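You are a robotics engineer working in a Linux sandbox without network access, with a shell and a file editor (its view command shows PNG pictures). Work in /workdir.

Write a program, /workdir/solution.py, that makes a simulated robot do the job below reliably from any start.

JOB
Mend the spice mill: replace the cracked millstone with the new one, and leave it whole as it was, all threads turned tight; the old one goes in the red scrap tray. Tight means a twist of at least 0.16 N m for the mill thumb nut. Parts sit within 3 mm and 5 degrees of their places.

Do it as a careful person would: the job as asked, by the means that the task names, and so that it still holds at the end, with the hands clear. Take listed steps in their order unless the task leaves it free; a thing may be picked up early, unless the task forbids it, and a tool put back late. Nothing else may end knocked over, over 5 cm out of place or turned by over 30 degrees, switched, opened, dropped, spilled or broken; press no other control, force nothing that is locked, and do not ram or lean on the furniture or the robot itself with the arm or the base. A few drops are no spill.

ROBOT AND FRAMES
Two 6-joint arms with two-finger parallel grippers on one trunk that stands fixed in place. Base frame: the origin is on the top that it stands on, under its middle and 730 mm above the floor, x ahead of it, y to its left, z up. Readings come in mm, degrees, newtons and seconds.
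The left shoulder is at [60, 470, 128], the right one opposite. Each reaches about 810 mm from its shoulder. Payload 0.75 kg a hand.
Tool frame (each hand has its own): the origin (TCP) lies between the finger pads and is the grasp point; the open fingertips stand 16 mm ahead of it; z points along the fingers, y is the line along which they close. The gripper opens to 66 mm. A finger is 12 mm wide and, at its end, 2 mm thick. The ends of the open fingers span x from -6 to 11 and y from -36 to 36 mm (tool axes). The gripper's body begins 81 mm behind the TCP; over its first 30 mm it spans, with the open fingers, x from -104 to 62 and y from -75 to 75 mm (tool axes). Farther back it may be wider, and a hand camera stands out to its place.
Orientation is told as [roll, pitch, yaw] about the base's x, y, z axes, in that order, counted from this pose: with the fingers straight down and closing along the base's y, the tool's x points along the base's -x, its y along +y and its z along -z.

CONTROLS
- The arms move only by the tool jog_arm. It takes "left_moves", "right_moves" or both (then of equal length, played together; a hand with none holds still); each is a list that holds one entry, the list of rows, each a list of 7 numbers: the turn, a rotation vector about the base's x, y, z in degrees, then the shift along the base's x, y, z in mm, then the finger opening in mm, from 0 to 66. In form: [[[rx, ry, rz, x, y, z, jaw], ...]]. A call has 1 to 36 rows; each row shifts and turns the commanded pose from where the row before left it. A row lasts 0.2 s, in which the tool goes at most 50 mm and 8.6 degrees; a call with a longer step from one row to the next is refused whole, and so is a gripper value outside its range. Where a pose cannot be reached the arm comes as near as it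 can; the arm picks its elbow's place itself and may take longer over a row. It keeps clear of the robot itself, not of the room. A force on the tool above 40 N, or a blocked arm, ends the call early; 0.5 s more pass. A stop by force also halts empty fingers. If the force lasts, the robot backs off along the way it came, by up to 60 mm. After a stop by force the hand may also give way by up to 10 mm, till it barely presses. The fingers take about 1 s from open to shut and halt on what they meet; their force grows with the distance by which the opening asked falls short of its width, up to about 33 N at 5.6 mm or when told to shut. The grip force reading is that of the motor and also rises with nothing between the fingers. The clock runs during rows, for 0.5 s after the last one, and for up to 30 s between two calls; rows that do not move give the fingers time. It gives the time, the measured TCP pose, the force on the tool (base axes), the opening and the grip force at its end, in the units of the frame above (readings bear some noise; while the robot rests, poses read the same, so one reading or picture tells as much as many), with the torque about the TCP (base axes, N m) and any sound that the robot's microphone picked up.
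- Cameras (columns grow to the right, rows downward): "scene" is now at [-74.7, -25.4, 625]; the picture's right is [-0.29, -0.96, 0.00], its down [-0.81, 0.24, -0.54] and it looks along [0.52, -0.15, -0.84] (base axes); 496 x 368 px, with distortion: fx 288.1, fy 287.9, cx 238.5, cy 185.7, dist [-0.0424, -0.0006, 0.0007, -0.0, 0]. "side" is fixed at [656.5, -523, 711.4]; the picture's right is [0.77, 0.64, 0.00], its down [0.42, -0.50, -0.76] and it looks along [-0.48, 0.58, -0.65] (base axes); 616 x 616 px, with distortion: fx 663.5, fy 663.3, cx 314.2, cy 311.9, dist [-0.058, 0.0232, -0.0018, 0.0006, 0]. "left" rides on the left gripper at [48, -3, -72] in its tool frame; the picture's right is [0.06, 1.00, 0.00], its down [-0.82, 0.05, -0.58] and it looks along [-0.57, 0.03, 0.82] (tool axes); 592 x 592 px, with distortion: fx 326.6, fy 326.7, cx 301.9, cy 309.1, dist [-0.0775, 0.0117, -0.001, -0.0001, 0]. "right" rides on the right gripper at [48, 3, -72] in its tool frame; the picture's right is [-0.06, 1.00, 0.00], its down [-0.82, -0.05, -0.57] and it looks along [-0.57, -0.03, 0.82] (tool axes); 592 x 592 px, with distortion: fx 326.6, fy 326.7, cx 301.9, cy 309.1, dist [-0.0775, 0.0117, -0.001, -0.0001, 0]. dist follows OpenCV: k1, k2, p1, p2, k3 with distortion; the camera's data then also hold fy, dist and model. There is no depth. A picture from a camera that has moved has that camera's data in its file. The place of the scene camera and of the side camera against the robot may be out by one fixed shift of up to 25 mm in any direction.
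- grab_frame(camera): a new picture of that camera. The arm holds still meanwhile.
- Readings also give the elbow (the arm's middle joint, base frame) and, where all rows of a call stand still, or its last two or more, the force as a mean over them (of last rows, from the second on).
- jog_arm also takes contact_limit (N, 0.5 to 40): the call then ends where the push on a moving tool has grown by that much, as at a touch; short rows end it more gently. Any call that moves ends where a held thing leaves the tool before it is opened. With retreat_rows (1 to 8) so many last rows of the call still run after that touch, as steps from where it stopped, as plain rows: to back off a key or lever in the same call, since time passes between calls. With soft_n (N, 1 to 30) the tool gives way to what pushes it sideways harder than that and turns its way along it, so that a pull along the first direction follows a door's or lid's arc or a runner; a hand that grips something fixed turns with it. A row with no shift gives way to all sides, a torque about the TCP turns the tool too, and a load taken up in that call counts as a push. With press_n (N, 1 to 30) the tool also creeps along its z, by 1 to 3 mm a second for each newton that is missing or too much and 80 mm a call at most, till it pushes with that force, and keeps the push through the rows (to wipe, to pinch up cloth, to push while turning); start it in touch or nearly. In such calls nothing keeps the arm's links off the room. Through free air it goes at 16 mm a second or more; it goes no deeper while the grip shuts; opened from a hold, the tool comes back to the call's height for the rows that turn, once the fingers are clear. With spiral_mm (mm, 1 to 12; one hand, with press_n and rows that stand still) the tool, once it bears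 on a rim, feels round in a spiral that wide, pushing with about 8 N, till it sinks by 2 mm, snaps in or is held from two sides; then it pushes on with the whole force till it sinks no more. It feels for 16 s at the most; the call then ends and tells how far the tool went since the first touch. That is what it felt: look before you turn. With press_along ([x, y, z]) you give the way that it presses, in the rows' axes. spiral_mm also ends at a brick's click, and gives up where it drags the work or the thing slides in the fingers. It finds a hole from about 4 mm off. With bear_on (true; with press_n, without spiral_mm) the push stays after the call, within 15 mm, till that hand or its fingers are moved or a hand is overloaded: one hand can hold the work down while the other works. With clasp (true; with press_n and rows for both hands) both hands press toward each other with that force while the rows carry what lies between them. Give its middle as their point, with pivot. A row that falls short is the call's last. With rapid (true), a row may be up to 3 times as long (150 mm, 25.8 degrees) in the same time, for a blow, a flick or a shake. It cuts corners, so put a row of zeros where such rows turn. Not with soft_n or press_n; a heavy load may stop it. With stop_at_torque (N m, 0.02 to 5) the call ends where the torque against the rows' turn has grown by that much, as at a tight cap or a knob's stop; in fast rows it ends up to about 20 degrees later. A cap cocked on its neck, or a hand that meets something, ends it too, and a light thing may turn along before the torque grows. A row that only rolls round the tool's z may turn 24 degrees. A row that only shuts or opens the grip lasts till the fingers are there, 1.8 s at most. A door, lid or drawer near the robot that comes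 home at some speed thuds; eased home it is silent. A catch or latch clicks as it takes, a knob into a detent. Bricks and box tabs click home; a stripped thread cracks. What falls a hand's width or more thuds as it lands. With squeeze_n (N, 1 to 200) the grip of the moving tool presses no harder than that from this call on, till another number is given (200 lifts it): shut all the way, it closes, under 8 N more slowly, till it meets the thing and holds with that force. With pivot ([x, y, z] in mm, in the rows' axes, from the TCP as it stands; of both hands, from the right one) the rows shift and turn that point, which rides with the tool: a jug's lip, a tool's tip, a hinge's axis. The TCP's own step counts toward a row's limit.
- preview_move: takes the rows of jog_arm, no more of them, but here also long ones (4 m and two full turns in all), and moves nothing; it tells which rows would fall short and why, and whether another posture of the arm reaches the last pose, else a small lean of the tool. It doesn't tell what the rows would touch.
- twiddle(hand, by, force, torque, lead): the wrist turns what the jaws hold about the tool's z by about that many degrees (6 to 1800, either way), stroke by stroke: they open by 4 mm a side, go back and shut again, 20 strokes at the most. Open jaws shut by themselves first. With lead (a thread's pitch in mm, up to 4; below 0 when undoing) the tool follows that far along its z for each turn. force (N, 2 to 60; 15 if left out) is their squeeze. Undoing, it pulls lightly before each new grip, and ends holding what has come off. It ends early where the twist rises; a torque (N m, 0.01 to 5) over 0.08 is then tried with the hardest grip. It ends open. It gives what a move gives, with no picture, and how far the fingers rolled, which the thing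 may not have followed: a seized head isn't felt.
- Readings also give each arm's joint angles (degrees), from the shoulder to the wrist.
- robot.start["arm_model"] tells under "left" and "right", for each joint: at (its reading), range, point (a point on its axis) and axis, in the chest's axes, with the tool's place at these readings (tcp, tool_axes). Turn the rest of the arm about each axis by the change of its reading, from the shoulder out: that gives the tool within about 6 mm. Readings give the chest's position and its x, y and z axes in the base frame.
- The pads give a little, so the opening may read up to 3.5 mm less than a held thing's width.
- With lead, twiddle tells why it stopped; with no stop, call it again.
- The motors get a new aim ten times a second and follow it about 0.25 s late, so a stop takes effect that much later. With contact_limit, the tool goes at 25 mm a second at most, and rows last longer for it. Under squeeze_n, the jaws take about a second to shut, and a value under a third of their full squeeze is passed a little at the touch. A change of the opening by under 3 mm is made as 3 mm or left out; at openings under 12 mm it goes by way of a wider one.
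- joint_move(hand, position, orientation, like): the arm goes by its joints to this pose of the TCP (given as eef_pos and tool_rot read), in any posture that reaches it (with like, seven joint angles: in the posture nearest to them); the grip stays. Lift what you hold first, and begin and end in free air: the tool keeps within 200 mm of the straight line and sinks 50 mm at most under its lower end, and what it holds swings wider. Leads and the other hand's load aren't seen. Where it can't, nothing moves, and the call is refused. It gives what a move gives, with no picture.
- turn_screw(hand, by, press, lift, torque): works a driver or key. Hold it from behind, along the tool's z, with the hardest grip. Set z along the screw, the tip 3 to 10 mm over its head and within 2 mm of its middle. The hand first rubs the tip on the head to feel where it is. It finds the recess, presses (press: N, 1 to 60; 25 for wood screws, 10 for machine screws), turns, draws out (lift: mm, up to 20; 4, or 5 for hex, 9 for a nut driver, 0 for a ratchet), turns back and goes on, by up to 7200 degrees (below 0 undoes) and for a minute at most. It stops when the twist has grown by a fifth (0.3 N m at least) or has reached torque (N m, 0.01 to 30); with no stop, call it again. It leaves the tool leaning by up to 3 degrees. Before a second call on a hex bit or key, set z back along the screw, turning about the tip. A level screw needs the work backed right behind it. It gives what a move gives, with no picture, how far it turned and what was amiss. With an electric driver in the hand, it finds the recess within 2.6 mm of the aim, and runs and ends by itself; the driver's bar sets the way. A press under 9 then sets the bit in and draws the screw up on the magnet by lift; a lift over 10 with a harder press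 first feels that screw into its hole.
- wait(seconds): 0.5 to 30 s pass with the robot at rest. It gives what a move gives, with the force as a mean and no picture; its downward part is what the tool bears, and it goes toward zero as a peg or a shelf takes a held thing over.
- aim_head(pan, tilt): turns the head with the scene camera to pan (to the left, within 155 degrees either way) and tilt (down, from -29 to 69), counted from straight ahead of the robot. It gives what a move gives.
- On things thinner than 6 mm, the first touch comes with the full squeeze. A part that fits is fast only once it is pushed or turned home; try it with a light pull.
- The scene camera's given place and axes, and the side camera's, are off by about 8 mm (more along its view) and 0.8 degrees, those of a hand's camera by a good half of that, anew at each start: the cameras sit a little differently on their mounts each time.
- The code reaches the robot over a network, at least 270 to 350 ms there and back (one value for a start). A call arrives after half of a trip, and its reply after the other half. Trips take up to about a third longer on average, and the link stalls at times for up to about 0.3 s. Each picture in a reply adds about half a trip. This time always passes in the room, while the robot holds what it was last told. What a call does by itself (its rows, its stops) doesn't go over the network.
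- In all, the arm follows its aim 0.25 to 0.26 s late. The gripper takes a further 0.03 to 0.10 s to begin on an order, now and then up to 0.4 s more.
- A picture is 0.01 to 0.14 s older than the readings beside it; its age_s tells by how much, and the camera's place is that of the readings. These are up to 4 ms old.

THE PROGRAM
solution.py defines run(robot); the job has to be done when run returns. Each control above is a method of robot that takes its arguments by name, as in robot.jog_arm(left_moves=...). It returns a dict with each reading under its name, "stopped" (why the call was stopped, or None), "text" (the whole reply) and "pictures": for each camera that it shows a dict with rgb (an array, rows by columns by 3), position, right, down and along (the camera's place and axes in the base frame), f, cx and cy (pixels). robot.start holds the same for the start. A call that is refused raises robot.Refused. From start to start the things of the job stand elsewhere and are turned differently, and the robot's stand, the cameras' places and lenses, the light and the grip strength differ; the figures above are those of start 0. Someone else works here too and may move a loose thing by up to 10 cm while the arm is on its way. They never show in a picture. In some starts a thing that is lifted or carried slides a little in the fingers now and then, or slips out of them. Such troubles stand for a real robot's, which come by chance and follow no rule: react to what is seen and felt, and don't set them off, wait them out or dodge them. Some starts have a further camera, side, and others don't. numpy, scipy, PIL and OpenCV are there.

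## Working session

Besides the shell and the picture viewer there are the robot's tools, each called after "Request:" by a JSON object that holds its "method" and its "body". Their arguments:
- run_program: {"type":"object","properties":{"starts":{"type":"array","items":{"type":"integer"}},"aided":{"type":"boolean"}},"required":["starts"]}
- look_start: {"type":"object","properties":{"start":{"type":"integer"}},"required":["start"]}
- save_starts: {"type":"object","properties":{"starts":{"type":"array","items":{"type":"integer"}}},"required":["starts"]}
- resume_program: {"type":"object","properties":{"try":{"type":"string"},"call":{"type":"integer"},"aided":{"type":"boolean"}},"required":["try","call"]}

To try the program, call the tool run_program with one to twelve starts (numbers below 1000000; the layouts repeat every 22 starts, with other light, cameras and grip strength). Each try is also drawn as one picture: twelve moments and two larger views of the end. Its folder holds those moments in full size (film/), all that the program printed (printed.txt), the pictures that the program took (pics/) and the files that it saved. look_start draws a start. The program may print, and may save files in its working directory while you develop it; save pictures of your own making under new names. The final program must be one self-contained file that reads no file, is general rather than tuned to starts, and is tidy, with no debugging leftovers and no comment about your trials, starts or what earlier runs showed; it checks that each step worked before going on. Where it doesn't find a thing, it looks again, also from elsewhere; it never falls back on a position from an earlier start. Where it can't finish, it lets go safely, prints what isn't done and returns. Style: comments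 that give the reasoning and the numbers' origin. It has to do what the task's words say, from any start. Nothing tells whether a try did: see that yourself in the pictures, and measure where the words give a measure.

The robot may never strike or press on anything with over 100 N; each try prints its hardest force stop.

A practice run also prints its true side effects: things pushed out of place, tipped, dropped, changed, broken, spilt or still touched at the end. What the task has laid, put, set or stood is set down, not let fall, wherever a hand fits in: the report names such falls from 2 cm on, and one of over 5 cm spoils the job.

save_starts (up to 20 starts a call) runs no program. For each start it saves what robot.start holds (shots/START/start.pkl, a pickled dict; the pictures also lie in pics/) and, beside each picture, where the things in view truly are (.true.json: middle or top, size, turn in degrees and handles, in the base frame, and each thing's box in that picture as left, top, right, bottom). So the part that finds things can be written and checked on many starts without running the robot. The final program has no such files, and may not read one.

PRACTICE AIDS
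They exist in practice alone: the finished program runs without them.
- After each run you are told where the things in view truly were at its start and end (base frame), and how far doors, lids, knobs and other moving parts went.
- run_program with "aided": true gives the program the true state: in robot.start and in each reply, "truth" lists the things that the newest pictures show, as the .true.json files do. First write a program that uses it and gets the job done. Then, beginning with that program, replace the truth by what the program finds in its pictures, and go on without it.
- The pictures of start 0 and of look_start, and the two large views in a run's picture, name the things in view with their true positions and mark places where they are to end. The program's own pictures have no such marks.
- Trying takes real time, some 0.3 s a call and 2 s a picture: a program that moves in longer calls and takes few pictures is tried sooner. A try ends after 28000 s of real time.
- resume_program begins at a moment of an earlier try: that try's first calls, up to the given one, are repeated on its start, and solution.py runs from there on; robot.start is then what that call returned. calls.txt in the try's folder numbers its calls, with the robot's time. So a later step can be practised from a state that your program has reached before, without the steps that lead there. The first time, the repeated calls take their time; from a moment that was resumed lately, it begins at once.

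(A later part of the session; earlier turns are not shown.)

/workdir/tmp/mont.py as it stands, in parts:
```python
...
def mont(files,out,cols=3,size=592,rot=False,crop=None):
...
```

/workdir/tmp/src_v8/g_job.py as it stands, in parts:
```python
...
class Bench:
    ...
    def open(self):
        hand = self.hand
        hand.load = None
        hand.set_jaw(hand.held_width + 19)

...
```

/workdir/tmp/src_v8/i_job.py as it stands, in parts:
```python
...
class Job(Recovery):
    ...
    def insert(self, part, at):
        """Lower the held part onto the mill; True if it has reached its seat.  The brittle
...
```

```bash
cd /workdir; cat src/g_job.py
```

```text
# --------------------------------------------------------------------------
# The bench: what is where, and how a hand sees, takes and puts a part.
# --------------------------------------------------------------------------

PAD = np.array([2.0, 0.0, 11.0])   # where the pads bear, in the tool frame: they toe in at their tips
CLEAR = SPINDLE_TOP + 16           # a height that passes over the spindle and the crank's knob
LOW = 90.0                         # a height that passes over the parts on the table
ROLL = 162.0                       # the last joint stops at 170 degrees either way
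HEAD = (0, 68)                     # pan and tilt at which the scene camera takes in most of the table


def leaning(place, towards, lean, point=PAD):
    """The tool with its pads at a place, its fingers pointing down and by 'lean' towards a bearing."""
    rotation = turn(-lean * heading(towards + 90)) @ turn(towards * UP) @ FINGERS_DOWN
    return pose(place - rotation @ point, rotation)


class Bench:

    def __init__(self, robot):
        self.robot = robot
        self.hands = [Hand(robot, side) for side in ('left', 'right')]
        self.hand = None          # the hand that is at work
        self.old_stone = Part('cracked millstone', STONE, 42, 52, 29, 26, 200, (163,), 60)
        self.new_stone = Part('new millstone', STONE, 42, 52, 29, 26, 200, (163,), 60)
        self.sleeve = Part('drive sleeve', SLEEVE, 12.4, 85, 44, 20, 200, (154, 93), 60, [(91, 0)])
        self.hood = Part('mill hood', HOOD, 49.8, 33.8, 62, 46, 200, (52,), None, [(90, 0), (137, 0), (180, 0)])
        self.hopper = Part('mill hopper', HOPPER, 28.7, 92, 26, 57.4, 15, (102,), None, [(54, 0), (90, 0), (180, 0)])
        self.crank = Part('mill crank', CRANK, 45, 140.3, 8.5, 26, 200, (151,), 360, [(90, 90), (90, -90)])
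        self.nut = Part('mill thumb nut', NUT, 14.9, 152.8, 9.5, 30, 200, (163,), None, [(90, 0), (180, 0)])
        self.fitted = [self.old_stone, self.sleeve, self.hood, self.hopper, self.crank, self.nut]
        self.parts = self.fitted + [self.new_stone]
        self.mill = None          # the mill as the scene camera first saw it
        self.tray = None
        self.shift = np.zeros(3)  # from the scene camera's places to those noted for the tray and the parts
        self.crank_yaw = None     # the way the crank pointed at first, in the mill's frame
        self.leaflet = None       # for each cell of a ground plan, the distance to the leaflet, below 0 inside
        self.inland = None        # and that to the table's edge
        self.bare = None          # the cells that were bare table at first

    # ---- Seeing from the head ----

    def survey(self):
        """The table as the head sees it, with the arms out of the picture unless they hold a part."""
        for hand in self.hands:
            if not hand.load:
                self.rest(hand)
        return Plan(View(self.robot.grab_frame(camera='scene')['pictures']['scene']))

    def find_things(self):
        """Find the mill, the tray and the new stone, turning the head if need be."""
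        mill = tray = stone = None
        for pan, tilt in (HEAD, (0, 55), (30, 62), (-30, 62), (60, 68), (-60, 68)):
            self.robot.aim_head(pan=pan, tilt=tilt)
            plan = self.survey()
            if (pan, tilt) == HEAD:
                self.leaflet = room_round(plan.leaflet()) - room_round(~plan.leaflet())
                self.inland, self.bare = room_round(plan.top == 0), plan.bare
            mill = mill or plan.find(self.mill_shape([self.crank]), 'brass', 70, 52, range(0, 90, 15))
            tray = tray or plan.find(TRAY, 'red', 15, 78, range(0, 180, 15))
            stone = stone or plan.find(STONE, 'white', 25, 42, (0, 20, 40))
            if mill and tray and stone:
                break
        else:
            raise Trouble('the mill, the tray or the new stone is not in view')
        if (pan, tilt) != HEAD:
            self.robot.aim_head(pan=HEAD[0], tilt=HEAD[1])
        dbg('scene', mill.at[:3, 3], mill.support, tray.at[:3, 3], tray.support, stone.at[:3, 3], stone.support)
        self.mill, self.tray, self.new_stone.at = mill.at, flat(tray.at), flat(stone.at)

    def spot_costs(self, hand, spots, mill):
        """How ill each place suits an arm.  It should be near the mill and in easy reach, and the
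        arm and its way there should keep the gripper's 130 mm from the leaflet and the mill."""
        shoulder = hand.arm.shoulder * [1, 1, 0]
        reach, arm, way = length(spots - shoulder), *(np.linspace(end, spots, 12) for end in (shoulder, mill))
        tall = np.minimum(self.leaflet[cell_of(arm)].min(0), self.leaflet[cell_of(way[4:])].min(0))
        lacks = [(3, 110 - self.inland[cell_of(spots)]), (10, reach - 480), (10, 130 - tall),
                 (20, 145 - length(arm - mill).min(0)), (3, 230 - length(way - shoulder).min(0))]
        cost = (length(spots - mill) + abs(reach - 350) + 2 * self.effort(hand) + 80 * (hand is not self.hand)
                + sum(weight * np.maximum(0, lack) for weight, lack in lacks))
        # The waist stops at 175 degrees, so places right behind the shoulder are out.
        return np.where((reach < 200) | (reach > 560) | (spots[:, 0] < shoulder[0] - 0.8 * reach), np.inf, cost)

    def free_spot(self, part, hands):
        """One of these hands, and for it a place with bare table for the part and
        the fingers round it.  The place is as the scene camera has it."""
        room, need = room_round(~self.survey().bare), max(part.radius + 22, 58)
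        mill, ground = self.hand.mill[:3, 3] - self.shift, GROUND + self.shift
        under_post = np.clip(ground, post_at(400) * [1, 0, 0], 0)
        spots = GROUND[(room > need - 15) & (length(ground - under_post) > BERTH) & (length(GROUND - mill) < 600)]
        best = np.inf, None, None
        for hand in hands if len(spots) else ():
            costs = self.spot_costs(hand, spots, mill) + 30 * np.maximum(0, need - room[cell_of(spots)])
            # The best few are tried with the gripper's own shape.
            for _ in range(20):
                cost, spot = costs.min(), spots[costs.argmin()]
                if cost >= best[0]:
                    break
                at = part.shape.laid(spot + self.shift, 0, bearing(spot - hand.arm.shoulder))
                goal = self.grasp(part, at, self.lean(part, spot, arm=hand.arm), arm=hand.arm)
                cost += 15 * self.crowding(goal, part.opening, part) + 300 * (not hand.gets_to(goal))
                best = (cost, hand, spot) if cost < best[0] else best
                costs[length(spots - spot) < 20] = np.inf
        if not best[1]:
            raise Trouble('there is no free place on the table')
        dbg(' spot', best[1].side, best[2], room[cell_of(best[2])], best[0])
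        return best[1:]

    # ---- Seeing from the hand ----

    def mill_shape(self, without=()):
        return Shape([BASE] + [(part.shape, part.on_mill) for part in self.fitted if part not in without], 163)

    def see_fingers(self, view):
        """The fingers in the hand's picture tell how its camera sits.  Their cut-outs
        also fit fairly well, so the search goes on until nearly every edge point fits."""
        hand, fingers = self.hand, Fingers(self.hand.width)
        view.blinds = []
        shifts = itertools.product((0, -4, 4, -8, 8), (0, -4, 4, -8, 8), (0, -7, 7, -14, 14))
        for shift in sorted(shifts, key=lambda shift: length(np.divide(shift, (1, 1, 2)))):
            fit = view.refine(fingers, pose(view.at[:3, :3] @ shift) @ hand.at, hand.at,
                              (6, 6, 6, 0.7, 0.7, 0.7), reaches=(14, 7, 3, 2))
            if fit.support > 0.92:
                dbg(' fingers', gap_between(hand.at, fit.at), fit.support)
                hand.learn(view, fingers, fit, hand.tool_for, (0.3, 0.3, 0.4, 0.15, 0.15, 0.15))
                break
        view.blinds = [(fingers, hand.at)]
        return fit.support > 0.92

    def see_mill(self, view, doubt=3.0, without=()):
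        """Fit the mill, expected within about 'doubt' mm, and learn from it."""
        hand, shape = self.hand, self.mill_shape(without)
        doubts = (doubt,) * 2 + (min(doubt, 15),) + (min(1 + doubt / 5, 4),) * 2 + (1 + doubt / 2,)
        fit = max((view.find(shape, raised(hand.mill, lift), doubts, 2.5 * doubt, (0, -20, 20) if doubt > 20 else (0,))
                   for lift in ((0, -15, 15) if doubt > 10 else (0,))), key=lambda fit: fit.score)
        if doubt > 10 and fit.support < 0.65:
            fit = view.settle(shape, fit, hand.mill, doubts, 90 * UP)
        dbg(' mill', gap_between(hand.mill, fit.at, 150 * UP), fit.support, fit.count, tru('spice mill base'))
        # A true fit has 0.55 to 0.9 of its points on edges, a chance one under 0.35.
        if fit.support < (0.55 if doubt > 10 else 0.45) or fit.count < 40:
            return False
        moved = length(gap_between(hand.mill, fit.at)[[0, 1, 5]])
        if hand.trained and moved > 3:
            hand.loosen(moved)
        hand.learn(view, shape, fit, hand.mill_for, (0.3, 0.3, 0.5, 0.2, 0.2, 0.3))
        return True

    def seek_mill(self, view, doubt, without=()):
        """Fit the mill, searching wider if need be.  A held hood can hide all but some
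        50 of its 700 edge points; if these give no fit, the look before has to do."""
        hidden = self.hand.load and len(view.outline(self.mill_shape(), self.hand.mill)[0]) < 100
        if not any(self.see_mill(view, wider, without) or hidden for wider in sorted({doubt, 15, 45})):
            raise Trouble('the mill is not in view')

    def see_part(self, view, part, guess, within, yaws=(0,), blinds=(), slant=3, least=0.6):
        doubt = (max(within, 2),) * 2 + (1 + slant, slant, slant, 8 if len(yaws) == 1 else 180)
        fit = view.find(part.shape, guess, doubt, within, yaws, blinds, tries=4)
        fit = view.settle(part.shape, fit, guess, doubt, part.hold * UP, blinds)
        dbg(' part', part.name, fit.at[:3, 3], gap_between(guess, fit.at), fit.support, fit.count, tru(part.name))
        return fit if fit.support > least and fit.count > 30 else None

    def see_on_mill(self, view, part, yaws=(0,)):
        """Measure how a part sits on the mill.  One picture gives depth to 1.5 mm only, and
        less for the white stone, so the part is fitted again at just the height of its seat.
        That fit counts unless the free one is elsewhere and clearly better."""
        mill, blinds = self.hand.mill, [(self.mill_shape([part]), self.hand.mill)]
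        fit = self.see_part(view, part, mill @ part.on_mill, 3, yaws, blinds, least=0.5)
        if fit and part is not self.nut:
            near, droop = abs(fit.at[2, 3] - part.seat) < 3.5, 4 if part is self.crank else 0.3
            level = raised(flat(fit.at) if near else upright(mill[:3, 3], yaw_of(fit.at)), part.seat)
            pinned = view.refine(part.shape, fit.at if near else level, level, (3, 3, 0.2, droop, droop, 8), blinds)
            fit = pinned if near or pinned.score > fit.score - 0.05 else fit
        if fit:
            part.on_mill = inverse(mill) @ fit.at
        return fit

    def see_load(self):
        """Look, and measure how the held part sits in the fingers; it may have slid in them."""
        hand, part = self.hand, self.hand.load
        view, doubt, fits = hand.look(), (3, 3, 3, 6, 6, 6), []
        # The fingers centre what they hold.
        guess = hand.at @ pose([0, -carry(hand.grip, hand.handle)[1], 0]) @ hand.grip
        # It may have swung about the pads, or turned about its own axis.
        turns = [(0, 0), (10, 0), (-10, 0)] + [(0, spin) for spin in (12, -12) if part.period]
        for slide, (swing, spin) in itertools.product(np.arange(0, part.shape.height - part.hold + 4, 6), turns):
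            start = nudged(guess, np.r_[-slide * guess[:3, 2], swing * hand.at[:3, 1] + spin * guess[:3, 2]],
                           carry(hand.at, PAD))
            fit = view.refine(part.shape, start, start, doubt, reaches=(12, 6, 2.5))
            fits.append(view.settle(part.shape, fit, start, doubt, hand.handle))
            if fits[-1].support > 0.72:
                break
        fit = max(fits, key=lambda fit: fit.score)
        dbg(' load', part.name, gap_between(guess, fit.at), fit.support, fit.count, (inverse(hand.at) @ fit.at)[:3, 3], np.degrees((inverse(hand.at) @ fit.at)[:2, 2]), tru(part.name), len(fits))
        if fit.support < 0.55:
            raise Trouble(f'the {part.name} is not in the hand')
        hand.grip, hand.held_width = inverse(hand.at) @ fit.at, hand.width
        view.blinds.append((part.shape, fit.at))
        return view

    # ---- Getting about ----

    def rest(self, hand):
        """Straight ahead of its shoulder and high up, an arm is out of the way and out of the picture."""
        goal = hand.arm.stance(hand.arm.shoulder * [1, 1, 0] + [330, 0, 320], np.zeros(3))
        if length(hand.at[:2, 3] - goal[:2, 3]) > 60:
            hand.go(hand.arm.above(hand.at, max(0, 320 - hand.at[2, 3])))
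            hand.go(goal)

    def underside(self, at):
        """The height of the lowest point of the fingers and their load."""
        hand = self.hand
        tips = carry(at, [0, 0, 20])[2]
        return min(tips, hand.load.shape.foot(at @ hand.grip)[2] - 2) if hand.load else tips

    def crowding(self, at, opening, part=None, room=(3, 14)):
        """By how many mm in all the gripper at this pose lacks the room that is wanted round its fingers
        and round its body; an overlap counts threefold.  The part that it is after does not count."""
        fingers = Fingers(opening).hull()
        points, wanted = carry(at, np.vstack([fingers, GRIPPER])), np.repeat(room, [len(fingers), len(GRIPPER)])
        things = [(self.mill_shape([part]), self.hand.mill), (WALLS, self.tray), (POST, np.eye(4))]
        things += [(FOOT, pose(hand.arm.shoulder * [1, 1, 0])) for hand in self.hands]
        things += [(other.shape, other.at) for other in self.parts if other not in (part, *self.fitted)]
        gaps = [shape.gaps(carry(inverse(place), points)) for shape, place in things]
        # The leaflet stands like a tent, its faces leaning in by more than 1 in 4.
        gaps += [self.leaflet[cell_of(points - self.shift)] + points[:, 2] / 4,
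                 np.r_[wanted[:len(fingers)], points[len(fingers):, 2]]]
        return sum(max(0, (wanted - gap).max()) + 2 * max(0, -gap.min()) for gap in gaps)

    def travel(self, goal):
        """Up, then across to above the goal, then down to it."""
        hand = self.hand
        start, end = hand.at[:3, 3], goal[:3, 3]
        if length((end - start)[:2]) > 30 or length(gap_between(hand.at, goal)[3:]) > 20:
            way = np.linspace(start, end, 20)
            berth = 150 + 100 * max(length(at[:2, 2]) for at in (hand.at, goal))   # a leaning hand needs more
            level = CLEAR if length((way - hand.mill[:3, 3])[:, :2]).min() < berth else LOW
< truncated lines 239-256 >
...A picture with this place about in the middle of the part below the fingers;
        from higher up or farther back if something is in the gripper's way."""
        arm, options = self.hand.arm, []
        for up, back in sorted(itertools.product((0, 30, 60, 100), (0, 35, 70)), key=sum):
            point = np.array([-15 - back, 0, height + up])
            goal = arm.stance(place, point, arm.lean_for([place + 15 * UP], point + [15, 0, 0]), roll)
            options.append((self.crowding(goal, self.hand.jaw, room=(12, 7)), goal))
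            if options[-1][0] < 1:
                break
        self.travel(min(options, key=lambda option: option[0])[1])
        return self.hand.look()

    def overlook(self, roll=0.0, height=135.0):
        return self.look_at(carry(self.hand.mill, 90 * UP), height, roll)

    def find_mill(self):
        """Look at the mill from above; if it has been moved, search wider and from other sides."""
        self.hand.jaw = OPEN
        for roll, height, doubt in ((0, 135, 4), (0, 165, 15), (0, 165, 45), (60, 165, 45), (-60, 165, 45)):
            view = self.overlook(roll, height)
            if self.see_mill(view, doubt):
                if doubt > 10:
                    view = self.overlook()
                    self.see_mill(view)
                return view
        raise Trouble('the mill is not in view')

    def train(self):
        """Look at the mill from four sides with three openings, to learn the hand's offsets."""
        hand, fingers_seen = self.hand, False
        unknown = [self.crank] if self.crank_yaw is None else []
        hand.expect_mill(self.mill)
        for roll, height, opening, doubt in ((0, 160, 30, 15), (65, 145, 50, 5), (-65, 145, 66, 5), (0, 130, 66, 3)):
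            hand.jaw = opening
            view = self.overlook(roll, height)
            fingers_seen |= self.see_fingers(view)
            self.seek_mill(view, doubt, unknown)
        if not fingers_seen:
            raise Trouble('the fingers cannot be made out')
        if length((hand.mill - self.mill)[:2, 3]) > 45:
            # The mill itself has been moved since the head saw it.
            shape = self.mill_shape([self.crank])
            fit = self.survey().view.find(shape, hand.mill, (25, 25, 15, 1.5, 1.5, 5), 40, tries=5)
            self.mill = fit.at if fit.support > 0.5 else hand.mill
        hand.trained, hand.scene_shift = True, (hand.mill - self.mill)[:3, 3] * [1, 1, 0]
        dbg(' state', hand.state)

    def effort(self, hand, *places):
        """A hand's way to the farthest of the mill and these places; far more if the leaflet stands in it."""
        ways = [np.linspace(hand.arm.shoulder, place, 30) for place in (self.mill[:3, 3], *places)]
        return max(length((way[-1] - way[0])[:2]) + 1000 * (self.leaflet[cell_of(way)].min() < 30) for way in ways)

    def nearest(self, *places):
        return min(self.hands, key=lambda hand: self.effort(hand, *places))

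    def use(self, hand):
        """Work on with this hand; the other one goes to rest."""
        if self.hand and self.hand.load:
            return
        if hand is not self.hand:
            if self.hand:
                self.rest(self.hand)
            self.hand = hand
            dbg('USE', hand.side)
            if hand.trained:
                hand.loosen(4)
                self.find_mill()
        if not hand.trained:
            self.train()
        # The two hands' ideas of a place differ by some centimetres.
        change, self.shift = pose(hand.scene_shift - self.shift), hand.scene_shift
        self.tray = change @ self.tray
        for part in self.parts:
            part.at = change @ part.at

    # ---- Taking ----

    def pad(self, part):
        """The nut is held on the roll axis, so that it can be turned."""
        return PAD - [1.2, 0, 0] if part is self.nut else PAD

    def grasp(self, part, at, lean, side=0.0, arm=None):
        """The tool's pose for holding a part that has this pose.  It is turned by 'side'
        from the crank's arm, or for the other parts from the way out from the shoulder."""
        # Fingers that lean far dip one corner of their tips, so they go a little higher.
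        place = carry(at, (part.hold + max(0, lean - 25) / 8) * UP)
        towards = yaw_of(at) if part is self.crank else bearing(place - (arm or self.hand.arm).shoulder)
        goal = leaning(place, towards + side, lean, self.pad(part))
        return nudged(goal, np.r_[0, 0, 0, np.degrees(np.cross(UP, at[:3, 2]))], place)

    def sides(self, part):
        """The sides from which a part can be taken, the best first.  The crank's hub holds still in
        the fingers only along its arm or 30 degrees off it, where it has flats; in between it would
        turn.  The side also has to keep the last joint off its stop at the mill."""
        if part is not self.crank:
            return sorted(range(-120, 121, 30), key=abs)
        mill = self.hand.mill
        roll = bearing(mill[:3, 3] - self.hand.arm.shoulder) - yaw_of(mill) - self.crank_yaw
        return [side for side in (0, -5, 5, -30, 30) if abs(wrap(roll - side)) < 153]

    def lean(self, part, *places, arm=None):
        """The lean at which an arm can take a part over the spindle and to these places."""
        over = carry(self.hand.mill, (SPINDLE_TOP + part.hold + 55) * UP)
        places = [over] + [place * [1, 1, 0] + (part.hold + 80) * UP for place in places]
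        return 0 if part in (self.nut, self.crank) else (arm or self.hand.arm).lean_for(places, PAD)

    def hover(self, part):
        """How far above the grasp the fingertips are well over the part's top."""
        return part.shape.height - part.hold + 13

    def close(self, part, at, squeeze=None, handle=None, width=None):
        hand = self.hand
        hand.set_jaw(0, squeeze_n=squeeze or part.squeeze)
        dbg(' close', part.name, gap_between(hand.goal, hand.at), hand.width, hand.reply[hand.side + '_grip_force'])
        if not -4.5 < hand.width - (width or part.width) < 2:
            raise Trouble(f'the fingers did not close on the {part.name}')
        hand.load, hand.grip, hand.held_width = part, inverse(hand.at) @ at, hand.width
        hand.handle = part.hold * UP if handle is None else handle

    def open(self):
        hand = self.hand
        hand.load = None
        hand.set_jaw(hand.held_width + 19)

    def lose(self, part, at):
        """Note that a part is no longer where it was thought to be."""
        if part in self.fitted:
            self.fitted.remove(part)
        part.lost, part.at, part.hand = True, flat(at), None

    def check_on_mill(self, part):
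        """Look from where the hand is, and measure the mill and this part on it."""
        view = self.hand.look()
        if not self.see_mill(view):
            self.find_mill()
            raise Trouble('the mill has moved')
        if not self.see_on_mill(view, part):
            self.lose(part, self.hand.mill @ part.on_mill)
            raise Trouble(f'the {part.name} is not in its place')

    def grasp_on_mill(self, part, lean, side):
        hand = self.hand
        hand.jaw = part.opening

        def goal():
            return self.grasp(part, hand.mill @ upright(part.on_mill[:3, 3], yaw_of(part.on_mill)), lean, side)

        self.approach(raised(goal(), self.hover(part)), PAD)
        self.check_on_mill(part)
        if length(gap_between(hand.goal, goal(), PAD)[[0, 1, 5]]) > 7:
            raise Trouble(f'the {part.name} has moved')
        hand.descend(goal(), PAD)
        self.close(part, hand.mill @ part.on_mill)

    def credible(self, view, part, fit):
        """Edges alone also fit the mill, the other parts and the leaflet's drawings.  So a part has
        to be mostly in sight, have its own colour, rest on something, and not be inside anything."""
        if not fit:
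            return False
        mill, foot, points = self.mill_shape([part]), part.shape.foot(fit.at), carry(fit.at, part.shape.stuff)
        seen = view.in_sight(points, view.blinds + [(mill, self.hand.mill)])
        if seen.mean() < 0.4 or foot[2] < -12 or self.leaflet[cell_of(foot - self.shift)] < 0:
            return False
        columns, rows = np.round(view.project(points[seen])).astype(int).T
        tints, (least, most) = view.tints[rows, columns], TINTS[part.shape]
        on_mill = carry(inverse(self.hand.mill), points)
        # The new stone's place is known from the head's picture only, to about 12 mm.
        gaps = np.min([other.shape.gaps(carry(inverse(other.at), points))
                       for other in self.parts if other not in (part, *self.fitted)] + [np.full(len(points), 99)], 0)
        return (((tints > least) & (tints < most)).all(1).mean() > 0.45
                and (mill.solid(on_mill) | (gaps < -12)).mean() < 0.2
                and (foot[2] < 16 or min(gaps.min(), mill.gaps(on_mill).min()) < 6))

    def find_on_table(self, part):
        """Look for a part where it was left, and as far round about as someone may have moved it."""
        hand, place = self.hand, part.at[:3, 3] * [1, 1, 0]
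        hand.jaw = OPEN
        view = self.look_at(place + part.shape.height * UP, 120)
        for within in (25, 120):
            fit = self.see_part(view, part, upright(place + 3 * UP, yaw_of(part.at)), within,
                                range(0, part.period or 1, 15), [(self.mill_shape(), hand.mill)], 10)
            if (fit and within < 50 and fit.support > 0.8) or self.credible(view, part, fit):
                part.at = fit.at
                return
        self.lose(part, part.at)
        raise Trouble(f'the {part.name} is not where it was left')

    def pick_up(self, part, grasp, hover, handle=None, width=None):
        """Take a part from the table; grasp(pose) gives the tool's pose for it."""
        hand, goal = self.hand, grasp(part.at)
        dbg('PICK UP', part.name, hand.arm.posture(goal))
        way = part.at[:3, 2] if handle is None else -goal[:3, 2]
        hand.jaw = min(OPEN, (width or part.width) + 20)
        part.tried.append(goal)
        self.approach(pose(hover * way) @ goal, PAD)
        fit = self.see_part(hand.look(), part, part.at, 6)
        if not fit or length(gap_between(goal, grasp(fit.at), PAD)[:2]) > 8:
            raise Trouble(f'the {part.name} has moved')
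        part.at = fit.at
        hand.descend(grasp(part.at), PAD, way)
        self.close(part, part.at, None, handle, width)
        part.tried = []
        hand.rise(15, PAD)
        self.see_load()

    # ---- Putting ----

    def lower(self, at, tight, last, guided=-np.inf):
        """Lower the held part along the z of the pose 'at', slowly near the heights in
        'tight', down to the height 'last'.  Gives whether something held it up.  Below
        the height 'guided' the mill leads the part, and the hand goes along with that."""
        hand = self.hand
        mouth, track = hand.grip[:3, 3], at @ inverse(hand.grip)
        height, free = hand.goal[2, 3] - track[2, 3], [np.clip(hand.force, -4, 3)]
        while height > last:
            if height < guided:
                drift = gap_between(hand.goal, hand.at, mouth)[:3] * [1, 1, 0]
                sideways = (hand.force - np.median(free[:6], 0)) * [1, 1, 0]
                # The arm gives about a millimetre to the newton; readings stray by 3 N.
                give = 0.4 * sideways * max(0, 1 - 3 / (length(sideways) + 1e-6))
                hand.goal, track = pose(drift) @ hand.goal, pose(drift + give) @ track
            height -= np.clip(min([height - z - 4 for z in tight if height > z - 4.5], default=0), 1.5, 7)
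            hand.step(raised(track, height), mouth)
            # A joint may just have stuck; then a little more push sets it going.
            for push in range(5):
                behind = gap_between(hand.goal, hand.at, mouth)[2]
                dbg(' again' if push else ' lower', height, gap_between(hand.goal, hand.at, mouth), fz(hand), hand.hang)
                if behind > 0.3 and hand.force[2] > np.median(free, 0)[2] + 8 or push == 4:
                    return True
                if behind < 2.5:
                    break
                hand.step(hand.goal, mouth)
            free.append(hand.force)
        return False

    def held_as(self, place, yaw=None, period=None, roll=0.0):
        """The held part's pose upright at a place, with the last joint at 'roll', or as
        nearly so as the wanted yaw, give or take whole periods, allows."""
        hand = self.hand
        natural = (yaw_of(hand.at @ hand.grip) + bearing(place - hand.arm.shoulder)
                   - bearing(hand.at[:3, 1]) + 90 - roll)
        return upright(place, natural + (wrap(yaw - natural, period) if period else 0))

    def bring(self, at):
        """Bring the held part to this pose, in free air."""
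        self.approach(at @ inverse(self.hand.grip), self.hand.grip[:3, 3])

    def press(self):
        """Bear down on the held part with about 8 N.  A joint that has turned back on
        the way down may have taken the push away; a shove of 2 mm adds some 3 N."""
        for _ in range(6):
            if self.hand.force[2] < 7:
                self.hand.shove([[0, 0, -2, 0, 0, 0]])
                dbg(' press', 0, gap_between(self.hand.goal, self.hand.at), fz(self.hand), self.hand.hang)

    def ease_off(self):
        """Take back the push with which the held part was set down, and half as much again for the slack."""
        hand = self.hand
        hand.shove([[0, 0, 1.5 * max(0, hand.at[2, 3] - hand.goal[2, 3]), 0, 0, 0]])

    def let_go(self):
        hand, part = self.hand, self.hand.load
        part.at = hand.at @ hand.grip
        self.open()
        dbg(' opened', gap_between(part.at, hand.at @ hand.grip), tru(part.name))
        hand.rise(10, PAD)
        hand.go(raised(hand.at, self.hover(part) + 5), pace=10)

    def set_down(self, place, floor=0.0):
        """Stand the held part at a place, and see that it stands there."""
        hand, part = self.hand, self.hand.load
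        dbg('SET DOWN', part.name, place)
        self.see_load()
        # The table's height is known to 2 mm, which is near enough to let the brittle hopper go unpressed.
        brittle = part is self.hopper
        if self.lower(self.held_as(place * [1, 1, 0]), (floor + 3, floor - 3), floor - (0.5 if brittle else 12)):
            self.ease_off()
        elif not brittle:
            raise Trouble(f'the {part.name} did not touch down')
        dbg(' touched', (hand.at @ hand.grip)[2, 3], tru(part.name))
        if (hand.at @ hand.grip)[2, 3] > floor + 9:
            raise Trouble(f'something is in the way of the {part.name}')
        self.let_go()
        view = hand.look()
        fit = self.see_part(view, part, part.at, 6)
        if not fit:
            self.lose(part, part.at)
            raise Trouble(f'the {part.name} does not stand where it was put')
        part.at, part.hand = fit.at, hand
        return view
```

```bash
cd /workdir; cat src/h_astray.py; ls runs/029_start65/pics | tail -90 | tr '\n' ' '; cat tmp/fr.py
```

```text
# --------------------------------------------------------------------------
# Parts that have gone astray: finding them, and standing them up again.
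# --------------------------------------------------------------------------

KNOB = np.array([66.0, 0.0, 24.5])   # the crank's knob, 20 mm thick, by which it is held when it has fallen over
LEANS = np.arange(-50, 51, 2.5)      # beyond these the gripper's body would be lower than the table


def erecting(grip):
    """The lean at which a part that is held like this stands upright."""
    return np.degrees(np.arctan2(-grip[0, 2], -grip[2, 2]))


class Recovery(Bench):

    def on_spindle(self, part):
        """Whether a part that has gone missing near the mill has dropped onto the spindle."""
        hand = self.hand
        if length((part.at - hand.mill)[:2, 3]) > 110:
            return False
        view = self.overlook()
        self.see_mill(view)
        fits = [self.see_part(view, part, upright(carry(hand.mill, height * UP), yaw_of(part.at)), 5,
                              range(0, part.period or 1, 15), [(self.mill_shape(), hand.mill)], 6, 0.55)
                for height in (part.seat, *part.tight)]
        fit = max((fit for fit in fits if self.credible(view, part, fit)), key=lambda fit: fit.score, default=None)
        if not fit or length((fit.at - hand.mill)[:2, 3]) > 8 or tilt_of(fit.at) > 15:
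            return False
        part.on_mill = inverse(hand.mill) @ fit.at
        self.fitted.append(part)
        self.see_on_mill(view, part)
        return True

    def strays(self, part):
        """Places of things on what was bare table: those that are not known parts first, then the nearest."""
        new = cv2.erode(self.bare.astype(np.uint8), disc(5)) & ~self.survey().bare
        _, _, sizes, middles = cv2.connectedComponentsWithStats(new.astype(np.uint8))
        places = [(GROUND[int(row), int(column)] + self.shift) * [1, 1, 0]
                  for (column, row), size in zip(middles[1:], sizes[1:, 4]) if size > 8]
        known = [other.at[:3, 3] for other in self.parts if other not in (part, *self.fitted)]
        dbg(' strays', places)
        return sorted(places, key=lambda place: (any(length((place - other)[:2]) < 55 for other in known),
                                                 length(place - part.at[:3, 3])))

    def places_to_look(self, part):
        """Places and heights: where it was last, what the head sees, and then what is hidden from the head."""
        last, mill = part.at[:3, 3] * [1, 1, 0], self.hand.mill[:3, 3]
        yield last, (2,)
        yield from ((place, (2, 20)) for place in self.strays(part)[:3])
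        yield mill, (35, 70, 105)
        yield from ((mill + 110 * heading(angle), (2, 35)) for angle in range(0, 360, 90))
        yield self.tray[:3, 3], (4,)
        yield from ((last + 170 * heading(angle), (2,)) for angle in range(0, 360, 60))

    def see_anyhow(self, view, part, place, within, heights):
        """The best fit over all the ways in which the part may lie, flat or propped on something."""
        shape, blinds, candidates = part.shape, [(self.mill_shape(), self.hand.mill)], []
        for height, (tilt, spin) in itertools.product(heights, [(0, 0), *part.rests, (20, 0), (45, 0)]):
            bearings = range(0, 360 if 0 < tilt < 180 else part.period or 1, 15)
            guesses = [shape.laid(place + height * UP, tilt, towards, spin) for towards in bearings]
            # A propped part has more freedom to fit by chance, so it has to fit better.
            bias, slant = (0.05, 8) if tilt in (20, 45) else (0, 3)
            doubt = (10, 10, 6, slant, slant, 8)
            for start in view.starts(shape, guesses, within, blinds, 3):
                fit = view.refine(shape, start, start, doubt, blinds, (10, 5, 2.5))
                if fit.support > 0.35 and self.credible(view, part, fit):
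                    candidates.append((fit.score - bias, fit, start, doubt, bias))
        best = (0.44, None)   # true fits score 0.47 to 0.87
        for _, fit, start, doubt, bias in sorted(candidates, key=lambda entry: -entry[0])[:4]:
            fit = view.settle(shape, fit, start, doubt, part.hold * UP, blinds)
            dbg(' anyhow', part.name, shape.foot(fit.at), tilt_of(fit.at), fit.support, fit.score - bias, fit.count, tru(part.name))
            if fit.score - bias > best[0] and fit.support > 0.62 and self.credible(view, part, fit):
                best = fit.score - bias, fit
        return best[1]

    def search_round(self, part, place, heights):
        """Look for a part near a place: first from afar, then from close by unless it plainly stands upright."""
        hand = self.hand
        hand.jaw = OPEN
        # The hand cannot look from closer to its shoulder than 170 mm; the picture takes in 120 mm all round.
        away = (place - hand.arm.shoulder) * [1, 1, 0]
        place = place + away * max(0, 170 / length(away) - 1)
        fit = self.see_anyhow(self.look_at(place, 170), part, place, 120, heights)
        if fit and fit.support > 0.78 and tilt_of(fit.at) < 5:
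            return fit
        for roll in (0, 70, -70) if fit else ():
            foot = part.shape.foot(fit.at)
            part.at = fit.at   # so that the hand keeps clear of it
            view = self.look_at(foot, 3 * min(part.radius, 35) + 12, roll)
            close = self.see_anyhow(view, part, foot * [1, 1, 0], 15, (2, foot[2]) if foot[2] > 8 else (2,))
            if close:
                return close
        return None

    def search(self, part):
        """Find a part, however it lies."""
        for place, heights in self.places_to_look(part):
            if self.effort(self.hand, place) > 620:
                self.use(self.nearest(place))
            if (self.effort(self.hand, place) > 750 or length((place - self.hand.arm.shoulder)[:2]) < 100
                    or length(place) < 60 or not self.inland[cell_of(place - self.shift)]):
                continue
            with contextlib.suppress(OutOfReach):
                fit = self.search_round(part, place, heights)
                if fit:
                    part.at = fit.at
                    return
        raise Trouble(f'the {part.name} is not to be found')

    def easiest(self, options, opening, part, limit):
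        """Of some (cost, tool's pose, label), the label of the best that the arm can take up, if any.
        A mm of room that is lacking counts like 2 degrees, and so does a pose that has failed before."""
        hand, best = self.hand, (np.inf, None)
        for cost, goal, label in sorted(options, key=lambda option: option[0]):
            crowding = self.crowding(goal, opening, part) if cost < best[0] else np.inf
            cost += 2 * crowding + sum(max(0, 50 - length(gap_between(goal, tried))) for tried in part.tried)
            if cost < best[0] and crowding < limit and hand.gets_to(goal):
                cost += 0.04 * abs(hand.arm.posture(goal)[[3, 5]]).sum()
                best = (cost, label) if cost < best[0] else best
        dbg(' easiest', best[0], best[1] if np.size(best[1]) < 3 else '')
        return best[1]

    def handy(self, part, lean, limit):
        """The side from which a part on the table can be taken in the usual way, if there is one."""
        dbg(' handy', part.name, tilt_of(part.at), len(part.tried), lean)
        if tilt_of(part.at) >= 20 or len(part.tried) >= 3:
            return None
        options = [(0.2 * abs(side), self.grasp(part, part.at, lean, side), side) for side in self.sides(part)]
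        return self.easiest(options, part.opening, part, limit)

    def pick_up_anyhow(self, part):
        """Take a part across a level diameter, leaning towards its top as far as is needed to right it."""
        handle, width = (KNOB, 20) if part is self.crank else (part.hold * UP, part.width)

        def grasp(at, side, lean):
            # An upright or upturned part can be taken from any side; a lying one only along its axis.
            towards = side + (bearing(at[:3, 2]) if lying else 0)
            goal = leaning(carry(at, handle), towards, lean)
            tips = carry(goal, Fingers(width).hull())[:, 2].min()
            return raised(goal, max(0, part.shape.foot(at)[2] + 2.5 - tips))

        lying, options = 20 < tilt_of(part.at) < 160, []
        for side, lean in itertools.product(range(0, 360, 180 if lying else 20), LEANS[::2]):
            goal = grasp(part.at, side, lean)
            # The leans at which it would then stand or lie.  The camera's side of the
            # gripper can dip by 50 degrees, the mount's by 38.
            erect = erecting(inverse(goal) @ part.at)
            cost = min(tilt / 2 + 2 * max(0, needed - 50, -38 - needed) + 0.15 * abs(needed)
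                       for tilt, _ in [(0, 0), *part.rests] for needed in (erect - tilt, erect + tilt))
            options.append((cost + 0.15 * abs(lean), goal, (side, lean)))
        way = self.easiest(options, min(OPEN, width + 20), part, 60)
        if way is None:
            raise Trouble(f'the hand cannot get at the {part.name}')
        self.pick_up(part, lambda at: grasp(at, *way), part.radius + 15, handle, width)

    def set_down_anyhow(self, place):
        """Set the held part down upright, or else on its side as a step towards that."""
        hand, part, options = self.hand, self.hand.load, []
        if length((hand.at - hand.mill)[:2, 3]) < 80:
            hand.rise(CLEAR - self.underside(hand.at), PAD)
        for towards, lean in itertools.product(range(0, 360, 30), LEANS):
            at = leaning(place, towards, lean) @ hand.grip
            at = pose(place - part.shape.foot(at)) @ at
            cost = min(tilt / 2 + 2 * abs(tilt_of(at) - tilt) for tilt, _ in [(0, 0), *part.rests])
            # On its side, it should point a way from which the arm can right it next.
            if tilt_of(at) > 45 and not hand.gets_to(leaning(place + 15 * UP, bearing(at[:3, 2]), -45)):
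                cost += 40
            options.append((cost, at @ inverse(hand.grip), at))
        at = self.easiest(options, hand.width + 19, part, 30)
        if at is None:
            raise Trouble(f'there is no way to set the {part.name} down')
        self.bring(raised(at, 18))
        self.see_load()
        dbg('LAY', part.name, tilt_of(at), tilt_of(hand.at @ hand.grip), hand.joints)
        if not self.lower(at, (3, -3), -14):
            raise Trouble(f'the {part.name} did not touch down')
        self.ease_off()
        self.let_go()

    def retrieve(self, part):
        """Find a lost part, and leave it upright and in a place where it is easily taken.  The
        hand turns it by up to 90 degrees at a time, so one that is upside down takes two goes."""
        if self.hand.load is not part and self.on_spindle(part):
            part.lost = False
        for _ in range(5):
            if not part.lost:
                return
            if self.hand.load is not part:
                self.search(part)
                if not part.awkward and self.handy(part, self.lean(part, part.at[:3, 3]), 15) is not None:
                    part.lost = False
                    return
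            place = self.free_spot(part, [self.hand])[1] + self.shift
            if self.hand.load is not part:
                self.pick_up_anyhow(part)
            self.set_down_anyhow(place)
            part.awkward, part.hand = False, self.hand
        raise Trouble(f'the {part.name} cannot be stood up')
654_right.json 654_right.png 662_right.json 662_right.png 663_right.json 663_right.png 666_right.json 666_right.png 673_right.json 673_right.png 685_right.json 685_right.png 692_right.json 692_right.png 712_right.json 712_right.png 713_right.json 713_right.png 723_right.json 723_right.png 727_left.json 727_left.png 731_left.json 731_left.png 740_left.json 740_left.png 743_scene.json 743_scene.png 749_left.json 749_left.png 767_left.json 767_left.png 775_left.json 775_left.png 793_left.json 793_left.png 795_left.json 795_left.png 804_left.json 804_left.png 807_scene.json 807_scene.png 813_left.json 813_left.png 831_left.json 831_left.png 839_left.json 839_left.png 857_left.json 857_left.png 859_left.json 859_left.png 861_left.json 861_left.png 867_left.json 867_left.png 877_left.json 877_left.png 884_left.json 884_left.png 900_left.json 900_left.png 909_left.json 909_left.png 910_left.json 910_left.png 913_left.json 913_left.png 919_left.json 919_left.png 929_left.json 929_left.png 936_left.json 936_left.png 943_left.json 943_left.png 956_left.json 956_left.png 962_left.json 962_left.png 964_left.json 964_left.png 970_scene.json 970_scene.png 977_left.json 977_left.png 994_left.json 994_left.png 996_left.json 996_left.png # usage: fr.py [-s size] [-c cols] run:call run:call ...   (the picture taken at or last before that call)
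import sys, pickle, cv2, numpy as np
sys.path.insert(0,'/workdir/tmp')
from mont import mont
a=sys.argv[1:]; size=440; cols=3
while a[0].startswith('-'):
    if a[0]=='-s': size=int(a[1])
    if a[0]=='-c': cols=int(a[1])
    a=a[2:]
ims=[]; cache={}
for x in a:
    run,ns=x.split(':')
    if run not in cache: cache[run]=pickle.load(open(f'/workdir/runs/{run}/log.pkl','rb'))
    L=cache[run]
    for n in ns.split(','):
        n=min(int(n),len(L)-1)
        while L[n][0]!='grab_frame': n-=1
        cam=L[n][1]['camera']; im=cv2.imdecode(L[n][2]['pictures'][cam]['rgb'],cv2.IMREAD_UNCHANGED)[...,:3]
        if cam in('left','right'): im=im[::-1,::-1]
        im=np.ascontiguousarray(im); cv2.putText(im,f'{run}:{n} {cam}',(4,20),0,0.7,(255,255,0),2); ims.append(im)
mont(ims,'/workdir/tmp/m.png',min(cols,len(ims)),size)
```

```bash
cd /workdir; ls runs/029_start65/pics/*.png | xargs -n1 basename | sort -n | tr '\n' ' '; echo; grep grab runs/029_start65/calls.txt | awk '{printf "%s:%s ", $1,$2}'; echo; cat tmp/mont.py; cat runs/029_start65/pics/996_left.json
```

```text
000_left.png 000_right.png 000_scene.png 000_side.png 009_scene.png 012_left.png 015_left.png 018_left.png 021_left.png 023_left.png 028_scene.png 037_left.png 052_left.png 063_left.png 073_left.png 080_left.png 089_left.png 098_left.png 106_left.png 118_left.png 127_left.png 143_left.png 147_scene.png 153_left.png 166_left.png 175_left.png 196_left.png 200_scene.png 202_right.png 204_right.png 207_right.png 209_right.png 215_right.png 236_right.png 244_right.png 258_right.png 261_scene.png 268_right.png 292_right.png 301_right.png 317_right.png 321_scene.png 327_right.png 349_right.png 357_right.png 373_right.png 377_left.png 380_left.png 389_left.png 412_left.png 420_left.png 421_left.png 441_left.png 445_right.png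 448_right.png 454_right.png 467_right.png 470_right.png 476_right.png 498_right.png 513_right.png 523_right.png 524_right.png 527_right.png 533_right.png 547_right.png 555_right.png 583_right.png 593_right.png 594_right.png 597_right.png 603_right.png 614_right.png 617_right.png 623_right.png 654_right.png 662_right.png 663_right.png 666_right.png 673_right.png 685_right.png 692_right.png 712_right.png 713_right.png 723_right.png 727_left.png 731_left.png 740_left.png 743_scene.png 749_left.png 767_left.png 775_left.png 793_left.png 795_left.png 804_left.png 807_scene.png 813_left.png 831_left.png 839_left.png 857_left.png 859_left.png 861_left.png 867_left.png 877_left.png 884_left.png 900_left.png 909_left.png 910_left.png 913_left.png 919_left.png 929_left.png 936_left.png 943_left.png 956_left.png 962_left.png 964_left.png 970_scene.png 977_left.png 994_left.png 996_left.png 1002_left.png 1012_left.png 1020_left.png 1026_left.png 1039_left.png 1052_left.png 1055_left.png 1057_left.png 1061_left.png 1071_scene.png 1077_left.png 1081_left.png 1086_scene.png 1091_left.png 1097_scene.png 1100_left.png 
8:11.0 10:22.2 12:31.0 14:39.4 16:45.0 18:48.7 21:59.2 28:76.8 39:102.6 47:122.7 55:143.6 60:161.1 67:180.7 74:200.6 80:218.6 91:237.5 99:255.1 114:271.9 117:280.1 123:291.6 135:308.3 143:324.3 163:346.4 166:353.8 168:359.9 170:367.0 172:375.5 174:380.7 180:390.2 199:416.2 207:434.2 220:452.8 223:461.6 230:475.4 253:508.2 261:522.0 277:540.2 280:548.1 286:560.5 307:588.7 315:603.0 330:620.3 334:635.1 337:640.6 345:653.7 367:683.5 375:696.6 376:697.6 395:721.0 399:735.3 402:740.6 408:749.5 420:764.1 423:771.3 429:780.0 450:804.7 465:825.0 474:838.2 475:838.7 478:845.1 484:854.1 498:870.8 505:885.0 533:916.6 542:928.6 543:929.1 546:934.9 552:944.3 563:957.9 566:965.9 572:974.9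 602:1011.2 610:1022.4 611:1022.9 614:1028.7 620:1038.0 632:1052.5 639:1070.1 658:1099.3 659:1104.9 669:1123.7 673:1138.4 676:1146.2 685:1157.1 688:1178.8 694:1189.3 712:1210.8 720:1226.2 737:1247.7 739:1261.7 748:1272.6 751:1293.0 757:1306.4 775:1328.0 783:1344.3 800:1365.7 802:1378.4 804:1384.1 810:1394.1 820:1405.6 827:1421.8 842:1440.2 851:1458.8 852:1459.3 855:1465.5 861:1474.3 871:1486.0 878:1504.2 884:1514.2 897:1529.7 903:1545.2 905:1552.7 911:1559.2 918:1576.8 935:1598.1 937:1605.4 943:1614.7 953:1626.5 960:1644.7 966:1655.5 979:1671.3 992:1688.7 995:1701.9 997:1712.6 1001:1719.0 1010:1731.8 1016:1739.9 1020:1745.6 1025:1752.8 1030:1757.7 1036:1765.8 1039:1768.6 
import sys, numpy as np, cv2
from PIL import Image
def mont(files,out,cols=3,size=592,rot=False,crop=None):
    ims=[]
    for f in files:
        im=np.array(Image.open(f).convert('RGB')) if isinstance(f,str) else f
        if crop: im=im[crop[1]:crop[3],crop[0]:crop[2]]
        if rot: im=im[::-1,::-1]
        h,w=im.shape[:2]
        im=cv2.resize(np.ascontiguousarray(im),(size,int(size*h/w)),interpolation=cv2.INTER_CUBIC if size>w else cv2.INTER_AREA)
        if isinstance(f,str): cv2.putText(im,f.split('/')[-1][:-4],(4,16),0,0.5,(255,255,0),1)
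        ims.append(im)
    H=max(i.shape[0] for i in ims)
    ims=[np.vstack([i,np.zeros((H-i.shape[0],size,3),np.uint8)]) for i in ims]
    while len(ims)%cols: ims.append(ims[0]*0)
    Image.fromarray(np.vstack([np.hstack(ims[i:i+cols]) for i in range(0,len(ims),cols)])).save(out)
if __name__=='__main__':
    import argparse
    a=argparse.ArgumentParser(); a.add_argument('f',nargs='+'); a.add_argument('-o',default='tmp/m.png'); a.add_argument('-c',type=int,default=3); a.add_argument('-s',type=int,default=592); a.add_argument('-r',action='store_true'); a.add_argument('--crop',type=int,nargs=4)
    x=a.parse_args(); mont(x.f,x.o,x.c,x.s,x.r,x.crop)
{"position": [216.7, 219.6, 225.1], "right": [0.8129, 0.5821, 0.0208], "down": [0.4733, -0.6811, 0.5587], "along": [0.3394, -0.4443, -0.8291], "f": 326.6, "cx": 301.9, "cy": 309.1, "fy": 326.7, "dist": [-0.0775, 0.0117, -0.001, -0.0001, 0], "model": "radial", "age_s": 0.039}
```

```bash
cd /workdir; cat > tmp/pp.py <<'E'
# usage: pp.py RUN size cols first last  (pictures numbered by call)
import sys,glob,os,cv2,numpy as np
sys.path.insert(0,'/workdir/tmp')
from mont import mont
from PIL import Image
run,size,cols=sys.argv[1],int(sys.argv[2]),int(sys.argv[3])
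files=sorted([f for f in glob.glob(f'/workdir/runs/{run}/pics/*.png') if not os.path.basename(f).startswith('000')],key=lambda f:int(os.path.basename(f).split('_')[0]))
calls=[(int(l.split()[0]),float(l.split()[1])) for l in open(f'/workdir/runs/{run}/calls.txt') if 'grab' in l]
assert len(files)==len(calls),(len(files),len(calls))
if ',' in sys.argv[4]: want=[int(x) for x in sys.argv[4].split(',') if x]; sel=[(f,c) for f,c in zip(files,calls) if c[0] in want]
else: sel=[(f,c) for f,c in zip(files,calls) if int(sys.argv[4])<=c[0]<=int(sys.argv[5])]
ims=[]
for f,c in sel:
    im=np.array(Image.open(f).convert('RGB'))
    if 'scene' not in f: im=im[::-1,::-1]
    im=np.ascontiguousarray(im); cv2.putText(im,f'{c[0]} {c[1]:.0f}s {os.path.basename(f)[:-4]}',(4,24),0,0.8,(255,255,0),2); ims.append(im)
mont(ims,'/workdir/tmp/m.png',cols,size)
E
python3 tmp/pp.py 029_start65 380 5 685 884
```

```text
(no output)
```

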